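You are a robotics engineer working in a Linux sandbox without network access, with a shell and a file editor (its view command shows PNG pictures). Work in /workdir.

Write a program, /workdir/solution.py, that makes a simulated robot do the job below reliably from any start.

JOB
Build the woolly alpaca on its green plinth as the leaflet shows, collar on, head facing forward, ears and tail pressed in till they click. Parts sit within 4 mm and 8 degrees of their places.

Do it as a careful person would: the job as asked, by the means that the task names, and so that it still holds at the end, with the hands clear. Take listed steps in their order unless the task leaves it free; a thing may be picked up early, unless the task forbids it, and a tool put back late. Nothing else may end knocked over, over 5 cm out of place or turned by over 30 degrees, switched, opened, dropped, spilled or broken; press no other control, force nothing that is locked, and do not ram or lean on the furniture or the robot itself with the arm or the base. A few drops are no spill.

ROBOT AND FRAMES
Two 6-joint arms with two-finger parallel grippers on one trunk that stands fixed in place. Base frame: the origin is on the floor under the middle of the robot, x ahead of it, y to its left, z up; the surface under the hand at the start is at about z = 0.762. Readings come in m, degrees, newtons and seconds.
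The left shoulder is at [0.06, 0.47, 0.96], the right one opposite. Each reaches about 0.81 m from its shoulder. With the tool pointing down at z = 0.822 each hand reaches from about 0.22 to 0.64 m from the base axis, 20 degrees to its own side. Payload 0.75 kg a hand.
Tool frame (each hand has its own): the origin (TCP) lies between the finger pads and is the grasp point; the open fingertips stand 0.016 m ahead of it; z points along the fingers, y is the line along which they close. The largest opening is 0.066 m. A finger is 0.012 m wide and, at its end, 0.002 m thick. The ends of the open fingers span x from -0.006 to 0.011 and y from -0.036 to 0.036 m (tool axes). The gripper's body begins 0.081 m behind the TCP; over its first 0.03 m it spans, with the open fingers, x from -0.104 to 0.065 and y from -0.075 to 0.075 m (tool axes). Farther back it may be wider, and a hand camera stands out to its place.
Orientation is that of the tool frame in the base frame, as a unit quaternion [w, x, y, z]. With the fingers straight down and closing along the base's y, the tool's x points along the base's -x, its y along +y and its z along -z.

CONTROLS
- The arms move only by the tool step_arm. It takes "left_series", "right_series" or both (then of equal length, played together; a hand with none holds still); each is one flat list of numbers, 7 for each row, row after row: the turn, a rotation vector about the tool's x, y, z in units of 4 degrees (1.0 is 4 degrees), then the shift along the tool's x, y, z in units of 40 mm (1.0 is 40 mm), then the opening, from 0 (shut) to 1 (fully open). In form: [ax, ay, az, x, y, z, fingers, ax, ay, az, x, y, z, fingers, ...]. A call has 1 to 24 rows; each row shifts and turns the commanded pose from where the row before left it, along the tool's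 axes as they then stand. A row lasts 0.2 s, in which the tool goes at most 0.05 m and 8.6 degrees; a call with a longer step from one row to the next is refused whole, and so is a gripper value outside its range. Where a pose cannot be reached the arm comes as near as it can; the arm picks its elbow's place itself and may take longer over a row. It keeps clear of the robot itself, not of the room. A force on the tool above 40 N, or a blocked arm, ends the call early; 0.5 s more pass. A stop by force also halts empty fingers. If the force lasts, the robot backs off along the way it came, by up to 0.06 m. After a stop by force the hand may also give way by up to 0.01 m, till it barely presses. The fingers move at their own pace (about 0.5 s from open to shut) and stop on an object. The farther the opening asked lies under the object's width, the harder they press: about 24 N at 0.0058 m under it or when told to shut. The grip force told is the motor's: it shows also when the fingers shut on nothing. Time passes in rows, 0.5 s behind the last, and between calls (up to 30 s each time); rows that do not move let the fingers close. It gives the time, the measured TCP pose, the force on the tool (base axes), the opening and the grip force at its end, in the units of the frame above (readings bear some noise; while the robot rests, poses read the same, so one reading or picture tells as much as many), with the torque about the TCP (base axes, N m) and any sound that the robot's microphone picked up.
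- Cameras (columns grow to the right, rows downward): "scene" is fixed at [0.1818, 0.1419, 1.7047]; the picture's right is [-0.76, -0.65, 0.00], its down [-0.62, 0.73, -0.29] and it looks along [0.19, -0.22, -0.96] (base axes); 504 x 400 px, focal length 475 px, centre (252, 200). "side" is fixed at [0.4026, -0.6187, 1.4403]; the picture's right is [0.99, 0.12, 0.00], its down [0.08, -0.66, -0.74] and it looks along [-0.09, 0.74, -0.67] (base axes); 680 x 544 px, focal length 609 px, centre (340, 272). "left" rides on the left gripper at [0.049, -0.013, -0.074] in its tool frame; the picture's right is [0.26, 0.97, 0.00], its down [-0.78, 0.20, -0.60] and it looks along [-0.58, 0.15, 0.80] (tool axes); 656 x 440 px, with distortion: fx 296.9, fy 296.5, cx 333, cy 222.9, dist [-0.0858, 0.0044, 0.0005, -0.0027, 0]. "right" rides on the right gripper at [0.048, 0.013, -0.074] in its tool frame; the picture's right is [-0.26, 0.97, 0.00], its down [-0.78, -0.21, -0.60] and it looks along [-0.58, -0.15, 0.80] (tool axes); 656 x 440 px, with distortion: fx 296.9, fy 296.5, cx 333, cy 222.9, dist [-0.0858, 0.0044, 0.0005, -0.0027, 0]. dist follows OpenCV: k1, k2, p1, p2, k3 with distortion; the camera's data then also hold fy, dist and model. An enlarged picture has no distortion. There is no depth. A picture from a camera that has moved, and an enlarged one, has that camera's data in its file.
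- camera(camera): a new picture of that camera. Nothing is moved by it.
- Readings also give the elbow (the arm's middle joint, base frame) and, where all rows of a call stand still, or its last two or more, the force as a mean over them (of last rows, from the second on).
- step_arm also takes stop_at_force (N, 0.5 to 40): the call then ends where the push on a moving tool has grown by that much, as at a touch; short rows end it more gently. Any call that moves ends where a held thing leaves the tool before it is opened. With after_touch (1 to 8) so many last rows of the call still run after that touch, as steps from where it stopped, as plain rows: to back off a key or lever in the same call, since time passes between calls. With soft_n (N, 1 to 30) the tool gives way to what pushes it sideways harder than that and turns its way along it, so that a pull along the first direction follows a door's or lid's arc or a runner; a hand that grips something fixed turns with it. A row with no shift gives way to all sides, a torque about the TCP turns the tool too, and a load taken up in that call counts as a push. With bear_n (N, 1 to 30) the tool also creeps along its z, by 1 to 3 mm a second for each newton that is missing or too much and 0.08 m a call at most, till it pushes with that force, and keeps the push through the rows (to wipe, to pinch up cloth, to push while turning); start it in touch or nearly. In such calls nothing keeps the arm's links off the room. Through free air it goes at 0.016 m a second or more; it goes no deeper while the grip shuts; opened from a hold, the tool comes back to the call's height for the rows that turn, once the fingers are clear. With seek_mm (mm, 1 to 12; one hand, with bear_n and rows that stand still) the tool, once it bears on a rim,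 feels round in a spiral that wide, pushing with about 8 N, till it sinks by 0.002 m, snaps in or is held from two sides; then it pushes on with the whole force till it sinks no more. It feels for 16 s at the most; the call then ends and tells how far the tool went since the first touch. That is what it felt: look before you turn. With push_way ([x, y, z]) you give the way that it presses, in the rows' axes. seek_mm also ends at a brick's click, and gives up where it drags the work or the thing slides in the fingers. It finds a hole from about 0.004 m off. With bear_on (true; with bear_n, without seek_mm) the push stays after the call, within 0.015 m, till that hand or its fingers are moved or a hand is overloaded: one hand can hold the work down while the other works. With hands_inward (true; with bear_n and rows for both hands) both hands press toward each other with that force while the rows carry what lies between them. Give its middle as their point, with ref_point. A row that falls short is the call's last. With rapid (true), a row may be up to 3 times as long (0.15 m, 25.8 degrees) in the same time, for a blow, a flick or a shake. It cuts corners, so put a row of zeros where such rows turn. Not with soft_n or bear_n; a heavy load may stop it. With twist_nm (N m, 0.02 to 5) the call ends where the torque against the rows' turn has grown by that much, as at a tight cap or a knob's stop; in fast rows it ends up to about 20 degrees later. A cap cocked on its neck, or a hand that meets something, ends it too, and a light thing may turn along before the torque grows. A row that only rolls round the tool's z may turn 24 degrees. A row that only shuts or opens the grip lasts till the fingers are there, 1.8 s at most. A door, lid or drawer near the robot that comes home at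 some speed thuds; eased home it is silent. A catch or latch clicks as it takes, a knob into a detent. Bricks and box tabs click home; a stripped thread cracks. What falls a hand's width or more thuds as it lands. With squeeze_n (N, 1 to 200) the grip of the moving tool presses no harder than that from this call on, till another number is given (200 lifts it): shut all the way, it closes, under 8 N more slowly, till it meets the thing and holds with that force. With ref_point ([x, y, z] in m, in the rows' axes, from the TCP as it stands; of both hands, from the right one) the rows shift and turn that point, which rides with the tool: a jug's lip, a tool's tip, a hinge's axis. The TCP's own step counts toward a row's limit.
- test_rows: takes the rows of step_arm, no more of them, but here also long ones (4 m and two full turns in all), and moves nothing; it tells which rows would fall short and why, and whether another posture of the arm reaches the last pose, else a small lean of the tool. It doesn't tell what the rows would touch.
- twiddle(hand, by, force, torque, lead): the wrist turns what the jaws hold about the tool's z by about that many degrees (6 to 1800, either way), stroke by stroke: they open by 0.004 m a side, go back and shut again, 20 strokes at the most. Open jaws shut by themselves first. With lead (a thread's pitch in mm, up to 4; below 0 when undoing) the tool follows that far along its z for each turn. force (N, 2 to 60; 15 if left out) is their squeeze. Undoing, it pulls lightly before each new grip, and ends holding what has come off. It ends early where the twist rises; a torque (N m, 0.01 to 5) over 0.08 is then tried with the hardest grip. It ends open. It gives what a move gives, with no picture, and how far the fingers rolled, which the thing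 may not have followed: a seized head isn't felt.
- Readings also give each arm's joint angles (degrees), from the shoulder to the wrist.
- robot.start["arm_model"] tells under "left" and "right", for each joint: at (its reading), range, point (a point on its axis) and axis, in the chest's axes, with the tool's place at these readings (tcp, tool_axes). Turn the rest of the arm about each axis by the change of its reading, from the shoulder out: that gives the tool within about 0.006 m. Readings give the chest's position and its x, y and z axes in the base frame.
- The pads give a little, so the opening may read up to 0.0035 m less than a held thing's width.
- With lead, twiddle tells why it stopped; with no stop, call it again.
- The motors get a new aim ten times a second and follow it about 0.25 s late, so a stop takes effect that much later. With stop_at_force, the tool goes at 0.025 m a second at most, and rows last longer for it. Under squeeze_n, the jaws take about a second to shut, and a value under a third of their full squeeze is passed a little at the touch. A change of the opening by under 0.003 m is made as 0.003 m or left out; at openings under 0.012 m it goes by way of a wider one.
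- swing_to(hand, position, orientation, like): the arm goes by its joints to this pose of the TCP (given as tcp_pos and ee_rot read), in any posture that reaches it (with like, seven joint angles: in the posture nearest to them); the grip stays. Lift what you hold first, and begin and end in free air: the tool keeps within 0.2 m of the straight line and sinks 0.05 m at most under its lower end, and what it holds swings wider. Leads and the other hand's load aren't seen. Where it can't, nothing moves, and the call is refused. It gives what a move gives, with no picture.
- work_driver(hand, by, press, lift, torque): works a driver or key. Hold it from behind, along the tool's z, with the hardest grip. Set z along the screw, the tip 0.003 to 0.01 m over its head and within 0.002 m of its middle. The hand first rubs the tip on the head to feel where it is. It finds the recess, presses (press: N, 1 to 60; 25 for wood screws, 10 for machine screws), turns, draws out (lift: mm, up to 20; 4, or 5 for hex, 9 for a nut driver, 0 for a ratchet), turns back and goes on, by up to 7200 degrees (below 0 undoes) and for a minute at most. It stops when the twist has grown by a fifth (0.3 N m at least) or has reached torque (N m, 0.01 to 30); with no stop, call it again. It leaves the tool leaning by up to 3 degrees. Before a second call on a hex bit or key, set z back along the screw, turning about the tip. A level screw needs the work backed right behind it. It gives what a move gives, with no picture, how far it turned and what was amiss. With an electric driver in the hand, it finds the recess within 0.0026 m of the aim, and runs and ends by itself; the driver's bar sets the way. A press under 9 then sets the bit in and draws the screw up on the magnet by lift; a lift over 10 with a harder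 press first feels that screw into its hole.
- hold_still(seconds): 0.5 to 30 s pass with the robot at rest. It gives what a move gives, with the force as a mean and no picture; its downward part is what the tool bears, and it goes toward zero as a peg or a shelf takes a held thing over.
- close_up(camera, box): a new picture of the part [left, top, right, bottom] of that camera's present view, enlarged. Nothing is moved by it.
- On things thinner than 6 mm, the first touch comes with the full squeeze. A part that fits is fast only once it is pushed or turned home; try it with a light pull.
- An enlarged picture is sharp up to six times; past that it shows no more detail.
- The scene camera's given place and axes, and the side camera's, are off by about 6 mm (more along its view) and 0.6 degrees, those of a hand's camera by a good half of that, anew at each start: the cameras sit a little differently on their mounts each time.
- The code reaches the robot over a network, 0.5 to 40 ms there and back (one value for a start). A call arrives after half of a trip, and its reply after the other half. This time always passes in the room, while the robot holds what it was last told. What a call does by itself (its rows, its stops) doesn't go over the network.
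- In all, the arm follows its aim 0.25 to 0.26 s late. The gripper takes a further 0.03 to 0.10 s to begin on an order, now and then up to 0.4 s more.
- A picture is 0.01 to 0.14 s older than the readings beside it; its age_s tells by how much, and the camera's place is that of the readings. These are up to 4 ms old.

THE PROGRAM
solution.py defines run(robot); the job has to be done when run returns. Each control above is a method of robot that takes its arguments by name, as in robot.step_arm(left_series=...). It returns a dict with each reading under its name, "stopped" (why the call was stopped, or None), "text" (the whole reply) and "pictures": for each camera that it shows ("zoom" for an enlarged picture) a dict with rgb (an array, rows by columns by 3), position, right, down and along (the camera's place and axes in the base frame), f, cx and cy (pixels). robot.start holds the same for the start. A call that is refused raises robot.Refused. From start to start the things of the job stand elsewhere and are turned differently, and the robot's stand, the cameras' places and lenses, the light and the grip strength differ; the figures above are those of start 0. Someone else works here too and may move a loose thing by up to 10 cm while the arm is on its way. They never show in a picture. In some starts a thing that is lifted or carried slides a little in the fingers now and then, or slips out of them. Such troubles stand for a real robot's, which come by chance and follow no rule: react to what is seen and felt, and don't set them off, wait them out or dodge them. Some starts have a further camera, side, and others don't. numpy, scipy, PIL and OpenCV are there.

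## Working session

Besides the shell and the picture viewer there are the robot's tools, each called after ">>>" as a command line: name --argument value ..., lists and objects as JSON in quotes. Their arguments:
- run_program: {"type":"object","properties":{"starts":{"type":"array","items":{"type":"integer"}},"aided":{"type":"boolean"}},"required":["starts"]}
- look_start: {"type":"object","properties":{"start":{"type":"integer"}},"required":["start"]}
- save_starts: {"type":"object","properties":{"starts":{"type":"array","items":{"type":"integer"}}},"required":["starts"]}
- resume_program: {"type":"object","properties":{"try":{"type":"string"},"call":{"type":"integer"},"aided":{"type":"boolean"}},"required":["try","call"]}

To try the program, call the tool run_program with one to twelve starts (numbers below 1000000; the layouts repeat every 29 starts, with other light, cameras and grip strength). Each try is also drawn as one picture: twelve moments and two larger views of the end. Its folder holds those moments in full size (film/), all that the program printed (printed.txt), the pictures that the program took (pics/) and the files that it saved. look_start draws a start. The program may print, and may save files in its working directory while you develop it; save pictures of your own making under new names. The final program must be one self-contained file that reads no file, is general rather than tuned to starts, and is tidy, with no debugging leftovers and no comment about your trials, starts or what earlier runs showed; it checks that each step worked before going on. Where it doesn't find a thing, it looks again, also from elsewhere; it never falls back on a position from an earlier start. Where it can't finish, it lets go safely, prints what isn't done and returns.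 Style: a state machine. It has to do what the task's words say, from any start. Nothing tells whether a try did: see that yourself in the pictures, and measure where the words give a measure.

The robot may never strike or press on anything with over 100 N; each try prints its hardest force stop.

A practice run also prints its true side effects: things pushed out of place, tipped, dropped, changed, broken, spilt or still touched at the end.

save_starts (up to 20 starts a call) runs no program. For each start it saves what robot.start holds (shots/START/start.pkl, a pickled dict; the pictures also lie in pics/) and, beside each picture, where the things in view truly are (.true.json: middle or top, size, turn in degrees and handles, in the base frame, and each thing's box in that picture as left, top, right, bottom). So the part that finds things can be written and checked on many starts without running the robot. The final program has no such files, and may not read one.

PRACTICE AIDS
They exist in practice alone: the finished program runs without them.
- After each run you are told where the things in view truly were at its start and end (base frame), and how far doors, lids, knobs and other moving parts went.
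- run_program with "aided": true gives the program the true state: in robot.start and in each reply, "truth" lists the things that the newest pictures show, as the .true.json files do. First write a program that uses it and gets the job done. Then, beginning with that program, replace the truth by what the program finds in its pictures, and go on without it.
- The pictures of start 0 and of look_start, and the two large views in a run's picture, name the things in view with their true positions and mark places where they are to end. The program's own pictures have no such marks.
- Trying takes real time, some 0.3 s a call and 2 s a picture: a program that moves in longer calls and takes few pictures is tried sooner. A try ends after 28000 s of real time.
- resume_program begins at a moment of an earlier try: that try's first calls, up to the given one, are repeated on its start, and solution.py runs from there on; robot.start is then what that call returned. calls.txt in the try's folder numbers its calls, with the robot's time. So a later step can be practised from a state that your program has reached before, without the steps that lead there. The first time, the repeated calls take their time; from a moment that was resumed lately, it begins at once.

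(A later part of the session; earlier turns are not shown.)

```bash
cd /workdir && ls && wc -l src/*.py && cat src/e_plan.py
```

```text
build.py
dev
lay0.png
lay1.png
mont.py
old
pics
plotlay.py
runs
shots
solution.py
src
start0
tab.py
tab2.py
   325 src/a_geometry.py
   340 src/b_vision.py
   165 src/c_parts.py
   353 src/d_arm.py
   315 src/e_plan.py
   163 src/f_search.py
   374 src/g_senses.py
   499 src/h_job.py
  2534 total


# ----------------------------------------------------------------------------------------------
# Planning: grasps, ways through the air, and places to watch from
# ----------------------------------------------------------------------------------------------

STAND = Frame("stand", shape=Shape().boxes((700, 90, 188, -620, 620), (838, 90, 188, -620, 620)))
ROOM = 0.03
TIP_CORNERS = np.array([(x, y, 16.0) for x in (-1.5, 8.7) for y in (-1, 1)]) * MM
FOLDED = np.radians([(-35, -43, 0, 0, 0, 0), (0, 0, 124, 0, 0, 0)])
TILTS = np.arange(-105, 106, 7.5) * DEG

Hold = namedtuple("Hold", "pose grip width")
Grasp = namedtuple("Grasp", "arm hold opening angles hover")
Setting = namedtuple("Setting", "seat turn opening angles hover")
TABLE = Frame("table")


@lru_cache(maxsize=64)
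def hand_points(palm, opening):
    """Points on a hand (tool frame), and the room that each wants around it."""
    parts = [(palm.cloud(15), 7 * MM)]
    for side, (tip, root) in FINGER_SHAPES.items():
        offset = np.array([0, side * opening / 2, 0])
        parts += [(tip.cloud(4.5) + offset, 0.0), (root.cloud(10) + offset, 2.5 * MM)]
    return np.vstack([p for p, _ in parts]), np.concatenate([np.full(len(p), room) for p, room in parts])


def clearance(arm, angles, opening, solids, load=None, tips=True):
    """The room left around the arm at these readings; load is points of a held part in the tool frame."""
    points, wanted = hand_points(arm.tool.shape, round(opening, 3))
    if load is not None:
        points, wanted = np.vstack([points, load]), np.concatenate([wanted, np.zeros(len(load))])
    _, fore, tool, _ = arm.linkage.links(angles + arm.linkage.errors)
    forearm = apply(arm.shoulder.local @ fore, FOREARM_SHAPE.cloud(35))
    points = np.vstack([apply(arm.shoulder.local @ tool @ arm.tool.local, points), forearm])
    wanted = np.concatenate([wanted, np.full(len(forearm), 10 * MM)])
    height = points[:, 2] - TABLE_Z - wanted
    if not tips:
        height = height[wanted > 0]
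    return min((solids.distances(points, ROOM + 10 * MM) - wanted).min(), height.min(), ROOM)


def posture_cost(angles):
    """Grows toward the stretched arm, the straight wrist and the far-rolled forearm."""
    _, _, elbow, roll, pitch, spin = np.abs(angles) / DEG
    if elbow < 23 or pitch < 9 or spin > 168:
        return math.inf
    return (max(50 - elbow, 0) / 20) ** 2 + (max(28 - pitch, 0) / 13) ** 2 + (roll / 75) ** 2 + 0.3 * (spin / 180) ** 2


def best_posture(arm, T):
    return min(((posture_cost(q), q) for q in arm.postures(T)), key=lambda pair: pair[0], default=(math.inf, None))


def crowding(room):
    return math.inf if room < 0.6 * MM else 3 * max(1 - room / (7 * MM), 0) ** 2


def way_up(arm, T, angles, opening, solids, least, load=None):
    """The least room on the way straight up from T, and the readings where the hand is well clear."""
    room, hover = ROOM, None
    for rise in np.arange(0, least + 0.065, 0.011):
        angles = arm.posture_near(shifted(T, rise * UP), angles)
        if angles is None or angles[2] < 17 * DEG:
            break
        here = clearance(arm, angles, opening, solids, load if rise >= least else None, tips=rise > 0)
        room = min(room, here)
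        if room < 0.6 * MM:
            break
        if rise >= least:
            hover = angles
            if here > 14 * MM:
                break
    return (room, hover) if hover is not None else (0.0, None)


def seat_pose(seat, turn=0.0):
    return seat.base.world @ seat.local @ pose(rot_z(turn))


def lowest_tip(T, width):
    """How high above the table the lower of the fingertips is, opened around something that wide."""
    return apply(T, TIP_CORNERS * (1, (width / 2 + 5), 1))[:, 2].min() - TABLE_Z


def make_hold(place, R, grip, width, depth):
    """The hold, with the tool turned by R, of a part that is at the place; None if the table is in its way."""
    grip, downward = np.array(grip) * MM, -(place[:3, :3] @ R)[2, 2]
    spare = lowest_tip(place @ pose(R, grip - R @ FINGERTIP), width) - 1.5 * MM
    depth = min(depth * MM, spare / max(downward, 0.05))
    if depth < 2 * MM or downward < -0.1:
        return None
    return Hold(pose(R, grip - R @ (FINGERTIP - (0.12 * depth, 0, depth))), grip, width)


def tilt_cost(handling, tilt):
    return ((abs(tilt) / DEG - handling.tilt) / 30) ** 2 + min(max(-tilt / (20 * DEG), 0), 1.5)


def usual_holds(part):
    """The holds in which a part is set into the alpaca: cost, a key for those that are alike there, and hold."""
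    handling, upward = HANDLING[part.name], part.world[2, :3]
    spins = [(k * 2 * math.pi / handling.spins, 0.0) for k in range(handling.spins)]
    if handling.spins > 4 and abs(upward[2]) < 0.8:
        spins = [(heading(upward) + side + lean * DEG, (lean / 12) ** 2)
                 for side in (0, math.pi) for lean in (0, 10, -10, 20, -20, 30, -30)]
    for (spin, lean_cost), tilt in itertools.product(spins, TILTS):
        hold = make_hold(part.world, rot_z(spin) @ rot_y(-tilt) @ DOWN, handling.grip, handling.width, handling.depth)
        if hold:
            yield tilt_cost(handling, tilt) + lean_cost, (tilt, spin * (handling.turns <= 4)), hold


def moving_holds(part):
    """The holds in which a part can be moved about on the table, likewise."""
    R = part.world[:3, :3]
    found = [(0.3 * cost + max(1 + (R @ hold.pose[:3, 2])[2], 0), hold) for cost, _, hold in usual_holds(part)]
    for (grip, width, line), side in itertools.product(OTHER_PINCHES.get(part.name, ()), (1, -1)):
        closing = side * np.array(line, float)
        down = unit((R[2] @ closing) * closing - R[2])
        if abs(R[2] @ closing) < 0.3:
            for tilt in np.arange(-50, 51, 10) * DEG:
                turned = np.c_[cross(closing, down), closing, down] @ rot_y(tilt)
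                found.append((2.5 + tilt ** 2, make_hold(part.world, turned, grip, width, HANDLING[part.name].depth)))
    return [(cost, key, hold) for key, (cost, hold) in enumerate(found) if hold]


class Planner:
    """Weighs the ways to take one part and set it into a seat, among things that stand still."""

    def __init__(self, part, things, arms):
        self.part, self.handling, self.arms = part, HANDLING[part.name], arms
        self.give = 2.5 * MM * UP * any(arm.held is part for arm in arms)
        self.others, self.grasps = [t for t in things if t is not part], {}
        self.around, self.all = Solids(self.others + [STAND]), Solids(self.others + [STAND, part])

    def try_grasp(self, arm, hold, angles):
        best, T = (math.inf, None), self.part.world @ hold.pose
        for gap in (11, 7, 4.5, 2.5):
            opening, floor = min((hold.width + 2 * gap) * MM, FULL_OPENING), crowding(gap * MM) + 0.02 * (11 - gap)
            if floor >= best[0]:
                break
            room, hover = way_up(arm, T, angles, opening, self.all, 0.03)
            if max(crowding(room), floor) < best[0]:
                best = max(crowding(room), floor), Grasp(arm, hold, opening, angles, hover)
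        return best

    def try_setting(self, arm, hold, seat, turn, angles):
        best, T = (math.inf, None), shifted(seat_pose(seat, turn) @ hold.pose, self.give)
        load = apply(inverse(hold.pose), self.part.shape.cloud(6))
        least = 0.02 if seat.base is TABLE else (self.handling.travel + 8) * MM
        for gap in (5, 2.5):
            opening = min((hold.width + 2 * gap) * MM, FULL_OPENING)
            room, hover = way_up(arm, T, angles, opening, self.around, least, load)
            cost = crowding(room) + 0.15 * (5 - gap)
            if cost < best[0]:
                best = cost, Setting(seat, turn, opening, angles, hover)
            if room > 5 * MM:
                break
        return best

    def turns(self, arm, hold, seats):
        """The reachable ways to have the part in a seat, with their postures' costs."""
        found = []
        for seat, turn in itertools.product(seats, np.arange(self.handling.turns) * 2 * math.pi / self.handling.turns):
            T = shifted(seat_pose(seat, turn) @ hold.pose, self.give)
            cost, angles = best_posture(arm, T)
            if cost < 8 and lowest_tip(T, hold.width) > 0:
                found.append((cost, seat, turn, angles))
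        return sorted(found, key=lambda option: option[0])

    def setting(self, arm, hold, seats, limit=math.inf):
        """The cost and the best setting of the part held so."""
        best = limit, None
        for cost, seat, turn, angles in self.turns(arm, hold, seats):
            if cost >= best[0]:
                break
            extra, setting = self.try_setting(arm, hold, seat, turn, angles)
            if cost + extra < best[0]:
                best = cost + extra, setting
        return best

    def reachable(self, holds):
        """The holds that an arm reaches, cheapest first."""
        found = []
        for (wish, key, hold), arm in itertools.product(holds, self.arms):
            cost, angles = best_posture(arm, self.part.world @ hold.pose)
            if cost < 8:
                found.append((0.6 * cost + wish, arm, key, hold, angles))
        return sorted(found, key=lambda option: option[0])

    def plan(self, holds, seats, limit):
        """The cost, grasp and setting of the best way; the last two are None if none is under the limit."""
        best, least = (limit, None, None), {}
        for cost, arm, key, hold, angles in holds:
            if cost + least.get((arm, key), 0) >= best[0]:
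                continue
            if (arm, id(hold)) not in self.grasps:
                self.grasps[arm, id(hold)] = self.try_grasp(arm, hold, angles)
            extra, grasp = self.grasps[arm, id(hold)]
            if cost + extra + least.get((arm, key), 0) < best[0]:
                least[arm, key], setting = self.setting(arm, hold, seats, best[0] - cost - extra)
                if setting:
                    best = cost + extra + least[arm, key], grasp, setting
        return best

    def direct(self, seats, limit=12.0):
        self.grasps = {}
        return self.plan(self.reachable(usual_holds(self.part)), seats, limit)

    def easiest(self, limit):
        """The cost of the easiest way to lift the part, or the limit."""
        for cost, arm, _, hold, angles in self.reachable(moving_holds(self.part)):
            if cost < limit:
                limit = min(limit, cost + self.try_grasp(arm, hold, angles)[0])
        return limit

    def suitable(self, seats):
        """The holds that suit a seat wherever the part lies now: cost, arm and hold."""
        found, handling = [], self.handling
        for arm, tilt in itertools.product(self.arms, TILTS[::2]):
            for spin in (0, math.pi):
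                hold = make_hold(pose(p=2 * UP), rot_z(spin) @ rot_y(-tilt) @ DOWN, *handling[:2], handling.depth)
                if hold and (spin == 0 or handling.turns == 1):
                    cost = tilt_cost(handling, tilt)
                    cost += self.setting(arm, hold, seats, 8 - cost)[0]
                if hold and cost < 7.99:
                    found.append((cost, arm, hold))
        return found

    def put_down(self, arm, hold, spots):
        """A setting on the table for the part as it is held, in its usual rest if that can be."""
        for roll, pitch, _ in RESTS[self.part.name]:
            seats = [Seat("table", TABLE, resting(self.part, roll, pitch, yaw * DEG, spot))
                     for _, spot in spots for yaw in range(0, 360, 30)]
            for k in range(0, len(seats), 12):
                setting = self.setting(arm, hold, seats[k:k + 12], 8)[1]
                if setting:
                    return setting
        return None

    def onward(self, place, suitable):
        """The cost of taking the part on from the place in one of the suitable holds."""
        planner = Planner(Frame(self.part.name, place, shape=self.part.shape), self.others, self.arms)
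        ways, best = [], math.inf
        for wish, arm, hold in suitable:
            lowered = make_hold(place, hold.pose[:3, :3], *self.handling[:2], self.handling.depth)
            if lowered and (place @ hold.pose)[2, 2] < -0.65:
                cost, angles = best_posture(arm, place @ lowered.pose)
                ways.append((wish + 0.6 * cost, arm, lowered, angles))
        for cost, arm, hold, angles in sorted(ways, key=lambda way: way[0])[:6]:
            if cost < min(best, 8):
                best = min(best, cost + planner.try_grasp(arm, hold, angles)[0])
        return best

    def detour(self, seats, spots, later=None):
        """The best way to set the part down at one of the spots, so that it can go on to a seat from there:
        now, or among the things that a later planner knows."""
        later = later or self
        suitable, stops = later.suitable(seats), []
        for (spot_cost, spot), yaw in itertools.product(spots, np.arange(0, 360, 15) * DEG):
            place = resting(self.part, *RESTS[self.part.name][0][:2], yaw, spot)
            stops.append((spot_cost + (later.onward(place, suitable) if seats else 0), Seat("table", TABLE, place)))
        self.grasps = {}
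        holds, best = self.reachable(moving_holds(self.part)), (16.0, None, None)
        for onward, seat in sorted(stops, key=lambda pair: pair[0])[:60]:
            if 1.5 * onward < best[0] - 0.7:
                cost, grasp, setting = self.plan(holds, [seat], best[0] - 0.7 - 1.5 * onward)
                best = (cost + 1.5 * onward, grasp, setting) if grasp else best
        return best


def way_room(arm, path, solids, load):
    """By how much the path has more room than it should: 2 cm, or less where it nears a tight end."""
    dense = np.vstack([np.linspace(a, b, 2 + int(np.abs((b - a) * (1, 1, 1, 0.4, 0.5, 0.25)).max() / (2.5 * DEG)))
                       for a, b in zip(path, path[1:])])
    places = np.array([arm.pose_at(q)[:3, 3] for q in dense])
    gone = np.concatenate([[0], np.cumsum(np.linalg.norm(np.diff(places, axis=0), axis=1))])
    first, last = (clearance(arm, q, arm.width, solids, load) for q in (path[0], path[-1]))
    wanted = np.minimum(np.minimum(first + 0.12 * gone, last + 0.12 * (gone[-1] - gone)) - 2.5 * MM, 0.02)
    worst = ROOM
    for angles, need in zip(dense, wanted):
        worst = min(worst, clearance(arm, angles, arm.width, solids, load) - need)
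        if worst < -0.025:
            break
    return worst


def find_way(arm, goal, solids, load=None):
    """A path of readings to the goal, over things if need be, and its spare room."""
    start, middle = arm.angles, (arm.angles + goal) / 2
    paths = [[goal]]
    for shoulder, elbow, waist in ((-5, 2, 0), (-11, 7, 0), (-18, 15, 0), (-16, 4, 0), (-28, 26, 0), (-28, 12, 0),
                                   (-30, 30, -15), (-42, 38, -8), (-50, 36, -20)):
        lift = np.radians([waist, shoulder, elbow, 0, 0, 0])
        vias = ([middle], [0.8 * start + 0.2 * goal], [0.2 * start + 0.8 * goal], [start, goal])
        paths += [[np.clip(q + lift, np.minimum(q, FOLDED[0]), np.maximum(q, FOLDED[1])) for q in via] + [goal]
                  for via in vias]
    best = None, -math.inf
    for path in paths:
        room = way_room(arm, [start] + path, solids, load)
        if room > best[1]:
            best = path, room
        if room >= 0:
            break
    return best


def viewing_pose(arm, target, bearing, elevation, distance, roll=0.0):
    """The tool's pose that has the target in the clear part of its camera's picture, seen along the bearing."""
    sight = rot_z(bearing) @ rot_y(elevation) @ np.array([1.0, 0, 0])
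    frame = rot_z(bearing) @ rot_y(elevation - math.pi / 2) @ DOWN @ rot_z(roll)
    mount = arm.camera.local
    R = frame @ rot_between(mount[:3, :3] @ unit((0, -0.36, 1)), UP)
    return pose(R, target - distance * sight - R @ mount[:3, 3])
```

```bash
cd /workdir && cat src/a_geometry.py src/c_parts.py
```

```text
import itertools
import math
from collections import Counter, namedtuple
from enum import Enum, auto
from functools import cached_property, lru_cache

import cv2
import numpy as np
from scipy.spatial import ConvexHull

cv2.setNumThreads(1)

MM = 1e-3
DEG = math.pi / 180
TABLE_Z = 0.762
UP = np.array([0.0, 0.0, 1.0])
HANDS = ("left", "right")


# ----------------------------------------------------------------------------------------------
# Rigid transforms
# ----------------------------------------------------------------------------------------------

def rot_x(a):
    c, s = math.cos(a), math.sin(a)
    return np.array([[1, 0, 0], [0, c, -s], [0, s, c]])


def rot_y(a):
    c, s = math.cos(a), math.sin(a)
    return np.array([[c, 0, s], [0, 1, 0], [-s, 0, c]])


def rot_z(a):
    c, s = math.cos(a), math.sin(a)
    return np.array([[c, -s, 0], [s, c, 0], [0, 0, 1]])


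def rot_exp(v):
    return cv2.Rodrigues(np.array(v, float))[0]


def rot_log(R):
    v = 0.5 * np.array([R[2, 1] - R[1, 2], R[0, 2] - R[2, 0], R[1, 0] - R[0, 1]])
    s, c = norm(v), 0.5 * (R[0, 0] + R[1, 1] + R[2, 2] - 1)
    if s < 1e-4:
        return v if c > 0 else cv2.Rodrigues(np.array(R, float))[0].ravel()
    return v * (math.atan2(s, c) / s)


def rot_between(a, b):
    """The shortest turn that takes direction a to direction b."""
    axis = cross(a, b)
    return rot_exp(unit(axis) * math.atan2(norm(axis), float(np.dot(a, b))))


def norm(v):
    return math.sqrt(float(np.dot(v, v)))


def unit(v):
    return np.asarray(v, float) / max(norm(v), 1e-12)


def cross(a, b):
    return np.array([a[1] * b[2] - a[2] * b[1], a[2] * b[0] - a[0] * b[2], a[0] * b[1] - a[1] * b[0]])


def skew(v):
    return np.array([[0, -v[2], v[1]], [v[2], 0, -v[0]], [-v[1], v[0], 0]])


def angle_between(a, b):
    return math.atan2(norm(cross(a, b)), float(np.dot(a, b)))


def heading(v):
    return math.atan2(v[1], v[0])


def wrap(a, period=2 * math.pi):
    return (a + period / 2) % period - period / 2


def pose(R=None, p=(0, 0, 0)):
    T = np.eye(4)
    if R is not None:
        T[:3, :3] = R
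    T[:3, 3] = p
    return T


def inverse(T):
    return pose(T[:3, :3].T, -T[:3, :3].T @ T[:3, 3])


def apply(T, points):
    return np.asarray(points, float) @ T[:3, :3].T + T[:3, 3]


def shifted(T, d):
    return pose(T[:3, :3], T[:3, 3] + d)


def nudged(T, twist):
    """T shifted by twist[:3] and turned about its own origin by twist[3:], in its parent's axes."""
    return pose(rot_exp(twist[3:]) @ T[:3, :3], T[:3, 3] + twist[:3])


def twist_between(A, B):
    """The twist that nudges A to B."""
    return np.concatenate([B[:3, 3] - A[:3, 3], rot_log(B[:3, :3] @ A[:3, :3].T)])


def spread(shift_mm, turn_deg, pivot=None):
    """A twist's covariance; the turns are about pivot (measured from the origin) if one is given."""
    sigma = np.concatenate([np.broadcast_to(shift_mm, 3) * MM, np.broadcast_to(turn_deg, 3) * DEG])
    A = np.eye(6)
    if pivot is not None:
        A[:3, 3:] = skew(pivot)
    return A @ np.diag(sigma ** 2) @ A.T


class Frame:
    """A rigid thing, placed relative to its parent or, without one, in the base frame."""

    def __init__(self, name, local=None, parent=None, shape=None):
        self.name, self.parent, self.shape = name, parent, shape
        self.local = np.eye(4) if local is None else local

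    @property
    def world(self):
        return self.local if self.parent is None else self.parent.world @ self.local

    def chain(self):
        return [self] if self.parent is None else [self] + self.parent.chain()

    def hang_on(self, parent):
        world = self.world
        self.parent = parent
        self.local = world if parent is None else inverse(parent.world) @ world

    def state(self):
        return self.local

    def displace(self, state, change):
        self.local = nudged(state, change)

    def change_from(self, state):
        return twist_between(state, self.local)

    def lever(self, point):
        """The twist about the point, in base axes, that each of this frame's six unknowns makes."""
        axes = np.eye(3) if self.parent is None else self.parent.world[:3, :3]
        matrix = np.zeros((6, 6))
        matrix[:3, :3] = matrix[3:, 3:] = axes
        matrix[:3, 3:] = skew(self.world[:3, 3] - point) @ axes
        return matrix


# ----------------------------------------------------------------------------------------------
# Shapes: edges to look for and convex pieces that hide them (built in millimetres)
# ----------------------------------------------------------------------------------------------

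ANY_EDGE, HUE_EDGE, DARK_INSIDE = range(3)
WHITE, WOOD, GREEN, RED = range(4)
Piece = namedtuple("Piece", "normals offsets centre radius facets")


def outline(half_x, half_y, radius, steps):
    """A rounded rectangle, counterclockwise."""
    points = []
    for k, (sx, sy) in enumerate(((1, 1), (-1, 1), (-1, -1), (1, -1))):
        a = (k + np.linspace(0, 1, steps + 1)) * math.pi / 2
        points.append(np.c_[sx * (half_x - radius) + radius * np.cos(a),
                            sy * (half_y - radius) + radius * np.sin(a)])
    return np.vstack(points)


def ring_points(rings, steps, place):
    """Rings are (z, radius) or (z, half_x, half_y, corner radius)."""
    layers = []
    for z, *size in rings:
        flat = outline(*(size * 3 if len(size) == 1 else size), steps)
        layers.append(np.c_[flat, np.full(len(flat), z)])
    layers = np.array(layers)
    distinct = np.abs(layers - np.roll(layers, 1, axis=1)).max(axis=(0, 2)) > 1e-6
    return apply(np.eye(4) if place is None else place, layers[:, distinct]) * MM


def circle(radius, z, count=8):
    return [(radius * math.cos(a), radius * math.sin(a), z) for a in np.arange(count) * 2 * math.pi / count]


def convex_piece(points):
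    hull = ConvexHull(points)
    planes = hull.equations[np.unique(np.round(hull.equations, 5), axis=0, return_index=True)[1]]
    centre = (points.min(0) + points.max(0)) / 2
    return Piece(planes[:, :3], planes[:, 3], centre, np.linalg.norm(points - centre, axis=1).max(),
                 points[hull.simplices])


class Shape:
    """Each edge is a row: start, end, the normals of its two faces, sharp, cue, tolerance."""

    def __init__(self):
        self.edges, self.pieces, self.clouds = np.zeros((0, 15)), [], {}
        self.swatches, self.tints = np.zeros((0, 3)), np.zeros(0, int)

    def paint(self, tint, points):
        """Notes points that show the tint wherever they can be seen."""
        points = np.reshape(points, (-1, 3))
        self.swatches = np.vstack([self.swatches, points * MM])
        self.tints = np.append(self.tints, [tint] * len(points))
        return self

    def add_edges(self, start, end, first, second, sharp, cue, tolerance):
        start, end, first, second = (np.reshape(v, (-1, 3)) for v in (start, end, first, second))
        rows = np.c_[start, end, first, second, np.tile([sharp, cue, tolerance * MM], (len(start), 1))]
        self.edges = np.vstack([self.edges, rows])

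    def block(self, rings, place=None):
        self.pieces.append(convex_piece(ring_points(rings, 3, place).reshape(-1, 3)))
        return self

    def boxes(self, *slices):
        """A convex piece through slices (z, low x, high x, low y, high y)."""
        corners = [(x, y, z) for z, *span in slices for x in span[:2] for y in span[2:]]
        self.pieces.append(convex_piece(np.array(corners, float) * MM))
        return self

    @cached_property
    def corners(self):
        return np.unique(np.vstack([piece.facets.reshape(-1, 3) for piece in self.pieces]), axis=0)

    def cloud(self, spacing):
        """Points all over the surface, about spacing millimetres apart, the outermost preferred."""
        if spacing not in self.clouds:
            found = []
            for piece in self.pieces:
                points = []
                for facet in piece.facets:
                    steps = 1 + int(2 * np.ptp(facet, axis=0).max() / (spacing * MM))
                    shares = np.array([(i, j, steps - i - j) for i in range(steps + 1) for j in range(steps + 1 - i)])
                    points.append(shares @ facet / steps)
                points = np.vstack(points)
                points = points[np.argsort(-np.linalg.norm(points - piece.centre, axis=1))]
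                cells = np.floor((points - piece.centre) / (spacing * MM))
                found.append(points[np.unique(cells, axis=0, return_index=True)[1]])
            self.clouds[spacing] = np.vstack(found)
        return self.clouds[spacing]

    def solid(self, rings, place=None, creases=(), unseen=(), cue=ANY_EDGE, tolerance=0.1):
        """A convex solid through rings of rising z; creases and unseen list rings by their index."""
        P = ring_points(rings, 10, place)
        Q = np.roll(P, -1, axis=1)
        sides = np.cross(Q[1:] - P[:-1], P[1:] - Q[:-1])
        sides /= np.maximum(np.linalg.norm(sides, axis=2, keepdims=True), 1e-15)
        cap = np.broadcast_to(UP if place is None else place[:3, 2], P[:1].shape)
        faces = np.concatenate([-cap, sides, cap])
        for k in range(len(rings)):
            if k not in unseen:
                self.add_edges(P[k], Q[k], faces[k], faces[k + 1], k in creases,
                               cue, tolerance)
        self.add_edges(P[:-1], P[1:], np.roll(sides, 1, axis=1), sides, False, cue, tolerance)
        return self.block(rings, place)

    def hole(self, x, y, z, half, chamfer, square=False):
        """A chamfered hole in a top face."""
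        rings = [(z - d, h, h, 0 if square else h) for d, h in ((chamfer, half), (0, half + chamfer))]
        P = ring_points(rings, 4, pose(p=(x, y, 0)))
        Q = np.roll(P, -1, axis=1)
        inward = -np.cross(Q[1] - P[0], P[1] - Q[0])
        inward /= np.linalg.norm(inward, axis=1, keepdims=True)
        top = np.broadcast_to(UP, P[1].shape)
        self.add_edges(P[1], Q[1], top, top, True, ANY_EDGE, 0.15)
        self.add_edges(P[0], Q[0], inward, inward, 2, DARK_INSIDE, 0.1)
        return self


class Solids:
    """The convex pieces of some things, where these stand now."""

    def __init__(self, things):
        self.planes, spheres = [], []
        for thing in things:
            T = thing.world
            for piece in thing.shape.pieces:
                normals = T[:3, :3] @ piece.normals.T
                self.planes.append((normals, piece.offsets - T[:3, 3] @ normals))
                spheres.append((*apply(T, piece.centre), piece.radius))
        spheres = np.reshape(spheres, (-1, 4))
        self.centres, self.radii = spheres[:, :3], spheres[:, 3]

    def hide(self, points, eye, margin=-0.35 * MM):
        """Which points cannot be seen from the eye; the camera's own housing doesn't count."""
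        out = np.zeros(len(points), bool)
        rays, centres = points - eye, self.centres - eye
        lengths = np.linalg.norm(rays, axis=1)[:, None]
        along = rays @ centres.T / lengths
        nearest = np.clip(along, 0, lengths)
        crossed = (centres ** 2).sum(1) + nearest * (nearest - 2 * along) < (self.radii + abs(margin)) ** 2
        for k in np.nonzero(crossed.any(0))[0]:
            near = np.nonzero(crossed[:, k] & ~out)[0]
            normals, offsets = self.planes[k]
            rate = rays[near] @ normals
            cut = (margin - offsets - eye @ normals) / np.where(np.abs(rate) < 1e-12, 1e-12, rate)
            enter = np.maximum(np.where(rate < 0, cut, 0).max(1), 0.02 / lengths[near, 0])
            leave = np.where(rate >= 0, cut, 1).min(1, initial=1)
            out[near[enter < leave]] = True
        return out

    def distances(self, points, horizon):
        """How far, at least, each point is from every piece; no more than the horizon."""
        out = np.full(len(points), horizon)
        gaps = np.maximum(np.maximum(points.min(0) - self.centres, self.centres - points.max(0)), 0)
        close = np.nonzero(np.linalg.norm(gaps, axis=1) < self.radii + horizon)[0]
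        centres = self.centres[close]
        within = ((points ** 2).sum(1)[:, None] - 2 * points @ centres.T
                  < (self.radii[close] + horizon) ** 2 - (centres ** 2).sum(1))
        for k in np.nonzero(within.any(0))[0]:
            near = np.nonzero(within[:, k])[0]
            normals, offsets = self.planes[close[k]]
            out[near] = np.minimum(out[near], (points[near] @ normals + offsets).max(1))
        return out


# ----------------------------------------------------------------------------------------------
# The kit. Each part's origin lies on the face that it sits on, z up, x toward the alpaca's nose.
# ----------------------------------------------------------------------------------------------

LEG_HOLES = [(x, y, 22.0) for x in (40.0, -40.0) for y in (13.0, -13.0)]
RACK_HOLES = [(x, y, 24.0) for x in (24.0, -24.0) for y in (27.0, -27.0)]
EAR_HOLES = [(-5.0, y, 32.0) for y in (9.5, -9.5)]
NECK_HOLE, TAIL_HOLE = (40.0, 0.0, 44.0), (-46.0, 0.0, 44.0)
LEG_LENGTH, NECK_LENGTH = 55.0, 56.0

# The leaflet's steps: the part, what it goes onto, and where.
STEPS = [("leg", "plinth", LEG_HOLES), ("body", "plinth", [(0, 0, 22 + LEG_LENGTH)]), ("tail", "body", [TAIL_HOLE]),
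         ("neck", "body", [NECK_HOLE]), ("collar", "body", [NECK_HOLE]), ("head", "neck", [(0, 0, NECK_LENGTH)]),
         ("ear", "head", EAR_HOLES)]
Seat = namedtuple("Seat", "name base local")


def seats_on(name, base, holes):
    """The seats for a kind of part. The body fits its legs either way round."""
    return [Seat(name, base, pose(rot_z(turn), np.array(hole) * MM))
            for hole in holes for turn in ((0, math.pi) if name == "body" else (0,))]


def slab(half_x, half_y, radius, height):
    return Shape().solid([(z, half_x - 0.25, half_y - 0.25, radius) for z in (0.25, height - 0.25)], creases=(1,))


def plinth_shape():
    shape = slab(75, 42, 13.8, 22)
    for place in LEG_HOLES:
        shape.hole(*place, 4.1, 0.9)
    return shape.paint(GREEN, [(x, y, 22) for x in (-64, 0, 64) for y in (-32, 0, 32)])


def parts_rack_shape():
    shape = slab(45, 50, 4.2, 24)
    for place, half in zip(RACK_HOLES, (3.3, 2.9, 6.4, 2.9)):
        shape.hole(*place, half, 1.1, square=half > 6)
    return shape


def leg_shape():
    return (Shape().solid([(-15, 2.4), (-13, 4), (0, 4)], unseen=(2,))
            .solid([(0, 7.25), (11, 7.25)], creases=(1,))
            .solid([(11, 6.85), (LEG_LENGTH, 6.85)], creases=(1,), unseen=(0,))
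            .solid([(LEG_LENGTH, 4), (63.5, 4), (65.5, 2.4)], unseen=(0,))
            .paint(WOOD, circle(6.9, 25, 4) + circle(6.9, 45, 4)))


def body_shape():
    band = pose(rot_y(math.pi / 2), (0, 0, 22))
    return (Shape().solid([(z, 59.8, 21.7, 11) for z in (0.3, 43.8)], creases=(1,), unseen=(0,), tolerance=0.2)
            .solid([(z, 62, 23.9, 12.5) for z in (1.5, 40.5)], cue=HUE_EDGE, tolerance=0.7)
            .solid([(x, 24.2, 25.2, 4) for x in (-27.5, 17.5)], band, cue=HUE_EDGE, tolerance=0.7)
            .hole(*NECK_HOLE, 6.15, 0.9, square=True).hole(*TAIL_HOLE, 3.05, 0.9)
            .paint(WHITE, [(x, y, z) for x in (-20, 10) for y, z in ((0, 46.5), (25.5, 22), (-25.5, 22), (0, -2.5))])
            .paint(WOOD, [(x, y, z) for x in (-36, 26) for y in (-12, 12) for z in (0, 44)]))


def neck_shape():
    return (Shape().solid([(z, 5.8, 5.8, 0) for z in (-14, 0)], unseen=(1,), tolerance=0.15)
            .solid([(0, 11), (NECK_LENGTH, 11)], creases=(1,))
            .solid([(3, 12.05), (54, 12.05)], cue=HUE_EDGE, tolerance=0.5)
            .solid([(z, 5.8, 5.8, 0) for z in (NECK_LENGTH, 68)], creases=(1,), tolerance=0.15)
            .paint(WHITE, circle(12.2, 28)).paint(WOOD, [(0, 0, 68.2), (0, 0, -14.2)]))


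def head_shape():
    skull = [(z, 18 - d, 17 - d, 6.8 - d) for z, d in ((0, 0.6), (1.5, 0), (30.3, 0), (31.7, 0.5))]
    muzzle = [(z, 10.5 - d, 10 - d, 5.2 - d) for z, d in ((0, 2.5), (1, 1), (3.5, 0), (16, 0), (18.5, 1), (19.5, 2.5))]
    shape = Shape().solid(skull, creases=(3,), tolerance=0.3).solid(muzzle, pose(p=(26.5, 0, 0)), tolerance=0.4)
    for place in EAR_HOLES:
        shape.hole(*place, 2.55, 0.8)
    return shape.paint(WHITE, circle(6, 32, 2) + circle(12, 32, 2) + circle(12, 0, 4) + circle(18, 22, 4)[1:])


def ear_shape():
    return (Shape().solid([(-10, 1.7), (-9.2, 2.45), (0, 2.45)], unseen=(2,))
            .solid([(0, 4.5), (6, 5.95), (12, 6.2), (18, 5.5), (24, 4), (30, 1)], creases=(0,))
            .paint(WOOD, circle(6, 6, 5) + circle(5.6, 18, 5)))


def tail_shape():
    pompom = [(15.4 - 12.3 * math.cos(a), 12.3 * math.sin(a)) for a in np.linspace(0.15, math.pi - 0.15, 10)]
    return (Shape().solid([(-12, 2.2), (-11.2, 2.95), (0, 2.95)], unseen=(2,))
            .solid([(0, 5.2), (5, 5.2)], creases=(0,), unseen=(1,))
            .solid(pompom, cue=HUE_EDGE, tolerance=0.9)
            .paint(WHITE, circle(12.4, 15.4) + circle(8.8, 24.2, 5) + circle(8.8, 6.6, 5)))


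def collar_shape():
    shape = Shape().solid([(0, 17.2), (1.3, 18.4), (9.7, 18.4), (11, 17.2)], cue=HUE_EDGE, tolerance=0.3)
    rim = ring_points([(10.6, 12.8)], 8, None)[0]
    top = np.broadcast_to(UP, rim.shape)
    shape.add_edges(rim, np.roll(rim, -1, axis=0), top, top, True, ANY_EDGE, 0.4)
    shape.pieces = []
    for k in range(6):
        shape.block([(z, 2.2, 8, 0) for z in (0.5, 10.5)], pose(rot_z(k * math.pi / 3)) @ pose(p=(14.2, 0, 0)))
    return shape.paint(RED, circle(15, 11))


def leaflet_shape():
    """The leaning sheet; its origin is the middle of its front foot, x away from the reader."""
    shape = Shape()
    for low in np.arange(-210, 210, 105):
        shape.boxes((0, 0, 193, low, low + 105), (265, 149, 155, low, low + 105))
    rim = np.array([(34, 210, 60), (0, 210, 0), (0, -210, 0), (34, -210, 60)]) * MM
    face = np.broadcast_to(unit((-265, 0, 150)), (3, 3))
    shape.add_edges(rim[:-1], rim[1:], face, face, True, ANY_EDGE, 0.8)
    along = np.linspace(-200, 200, 9)
    return shape.paint(WHITE, [(4, y, 8) for y in along]).paint(WOOD, [(-9, y, 0) for y in along])


SHAPES = {"plinth": plinth_shape(), "leg rack": slab(45, 50, 4.2, 24), "parts rack": parts_rack_shape(),
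          "leg": leg_shape(), "body": body_shape(), "neck": neck_shape(), "head": head_shape(),
          "ear": ear_shape(), "tail": tail_shape(), "collar": collar_shape(), "leaflet": leaflet_shape()}


def hub(thing):
    """The point, in its own frame, that a thing is best told by and turned about."""
    return np.array(HANDLING[thing.name].grip) * MM if thing.name in HANDLING else np.zeros(3)


def resting(thing, roll, pitch, yaw, spot):
    """The thing's pose when it rests on the table with its hub over the spot."""
    R = rot_z(yaw) @ rot_y(pitch * DEG) @ rot_x(roll * DEG)
    return pose(R, (*(spot[:2] - (R @ hub(thing))[:2]), TABLE_Z - (thing.shape.corners @ R[2]).min()))


# How each thing can rest on the table, the usual way first: rolled about x and pitched about y by these degrees,
# and alike again after a turn of so many.
RESTS = {
    "leaflet": [(0, 0, 360)], "plinth": [(0, 0, 180)], "parts rack": [(0, 0, 360)], "leg rack": [(0, 0, 180)],
    "body": [(0, 0, 360), (90, 0, 360), (-90, 0, 360), (180, 0, 360)],
    "head": [(0, 0, 360), (90, 0, 360), (-90, 0, 360), (180, 0, 360), (0, -90, 360)],
    "collar": [(0, 0, 1)], "neck": [(0, 0, 90), (0, 90, 360)], "leg": [(0, 90, 360)],
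    "tail": [(0, 69, 360), (0, 105, 360), (0, 20, 360)], "ear": [(0, 90, 360), (0, 70, 360), (0, 110, 360)],
}

# How each part is handled (millimetres and degrees).
#   grip, width: where the fingers take it, and how wide it is there; spins: from how many sides they can;
#   depth: how far the fingertips reach past the grip; tilt: the best angle of the fingers to its axis;
#   turns: in how many ways it fits its seat; travel: how far it slides into its seat;
#   mouth: how far above its seat it has to be lined up; entry: the point that leads;
#   wriggle: how far it may be turned to and fro where it sticks.
Handling = namedtuple("Handling", "grip width spins depth tilt turns travel mouth entry wriggle")
HANDLING = {
    "leg": Handling((0, 0, 40), 13.7, 24, 11, 45, 24, 15, 15, (0, 0, -15), 5),
    "body": Handling((0, 0, 31), 50.5, 2, 10, 15, 1, 10.5, 10.5, (0, 0, 0), 1),
    "tail": Handling((0, 0, 15), 24.6, 24, 9, 55, 24, 12, 12, (0, 0, -12), 4),
    "neck": Handling((0, 0, 36), 24.1, 24, 11, 45, 4, 14, 14, (0, 0, -14), 9),
    "collar": Handling((0, 0, 6), 38.0, 24, 6, 25, 24, 68, 60, (0, 0, 0), 6),
    "head": Handling((2, 0, 19), 34.0, 2, 9, 25, 1, 12, 12, (0, 0, 0), 7),
    "ear": Handling((0, 0, 13), 12.4, 24, 6, 65, 24, 10, 10, (0, 0, -10), 4),
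}

# Further ways to pinch a part, good enough to move it: the middle, the width and the line of closing.
OTHER_PINCHES = {
    "ear": [((0, 0, 10), 40.0, UP)],
    "tail": [((0, 0, 15), 24.6, rot_z(a * DEG) @ rot_y(b * DEG) @ UP) for a in range(0, 360, 30) for b in (45, 60, 75)],
    "head": [((9.5, 0, 11), 55.0, (1, 0, 0)), ((0, 0, 16), 32.0, UP)],
    "body": [((-5, 0, 22), 48.5, UP)],
}
```

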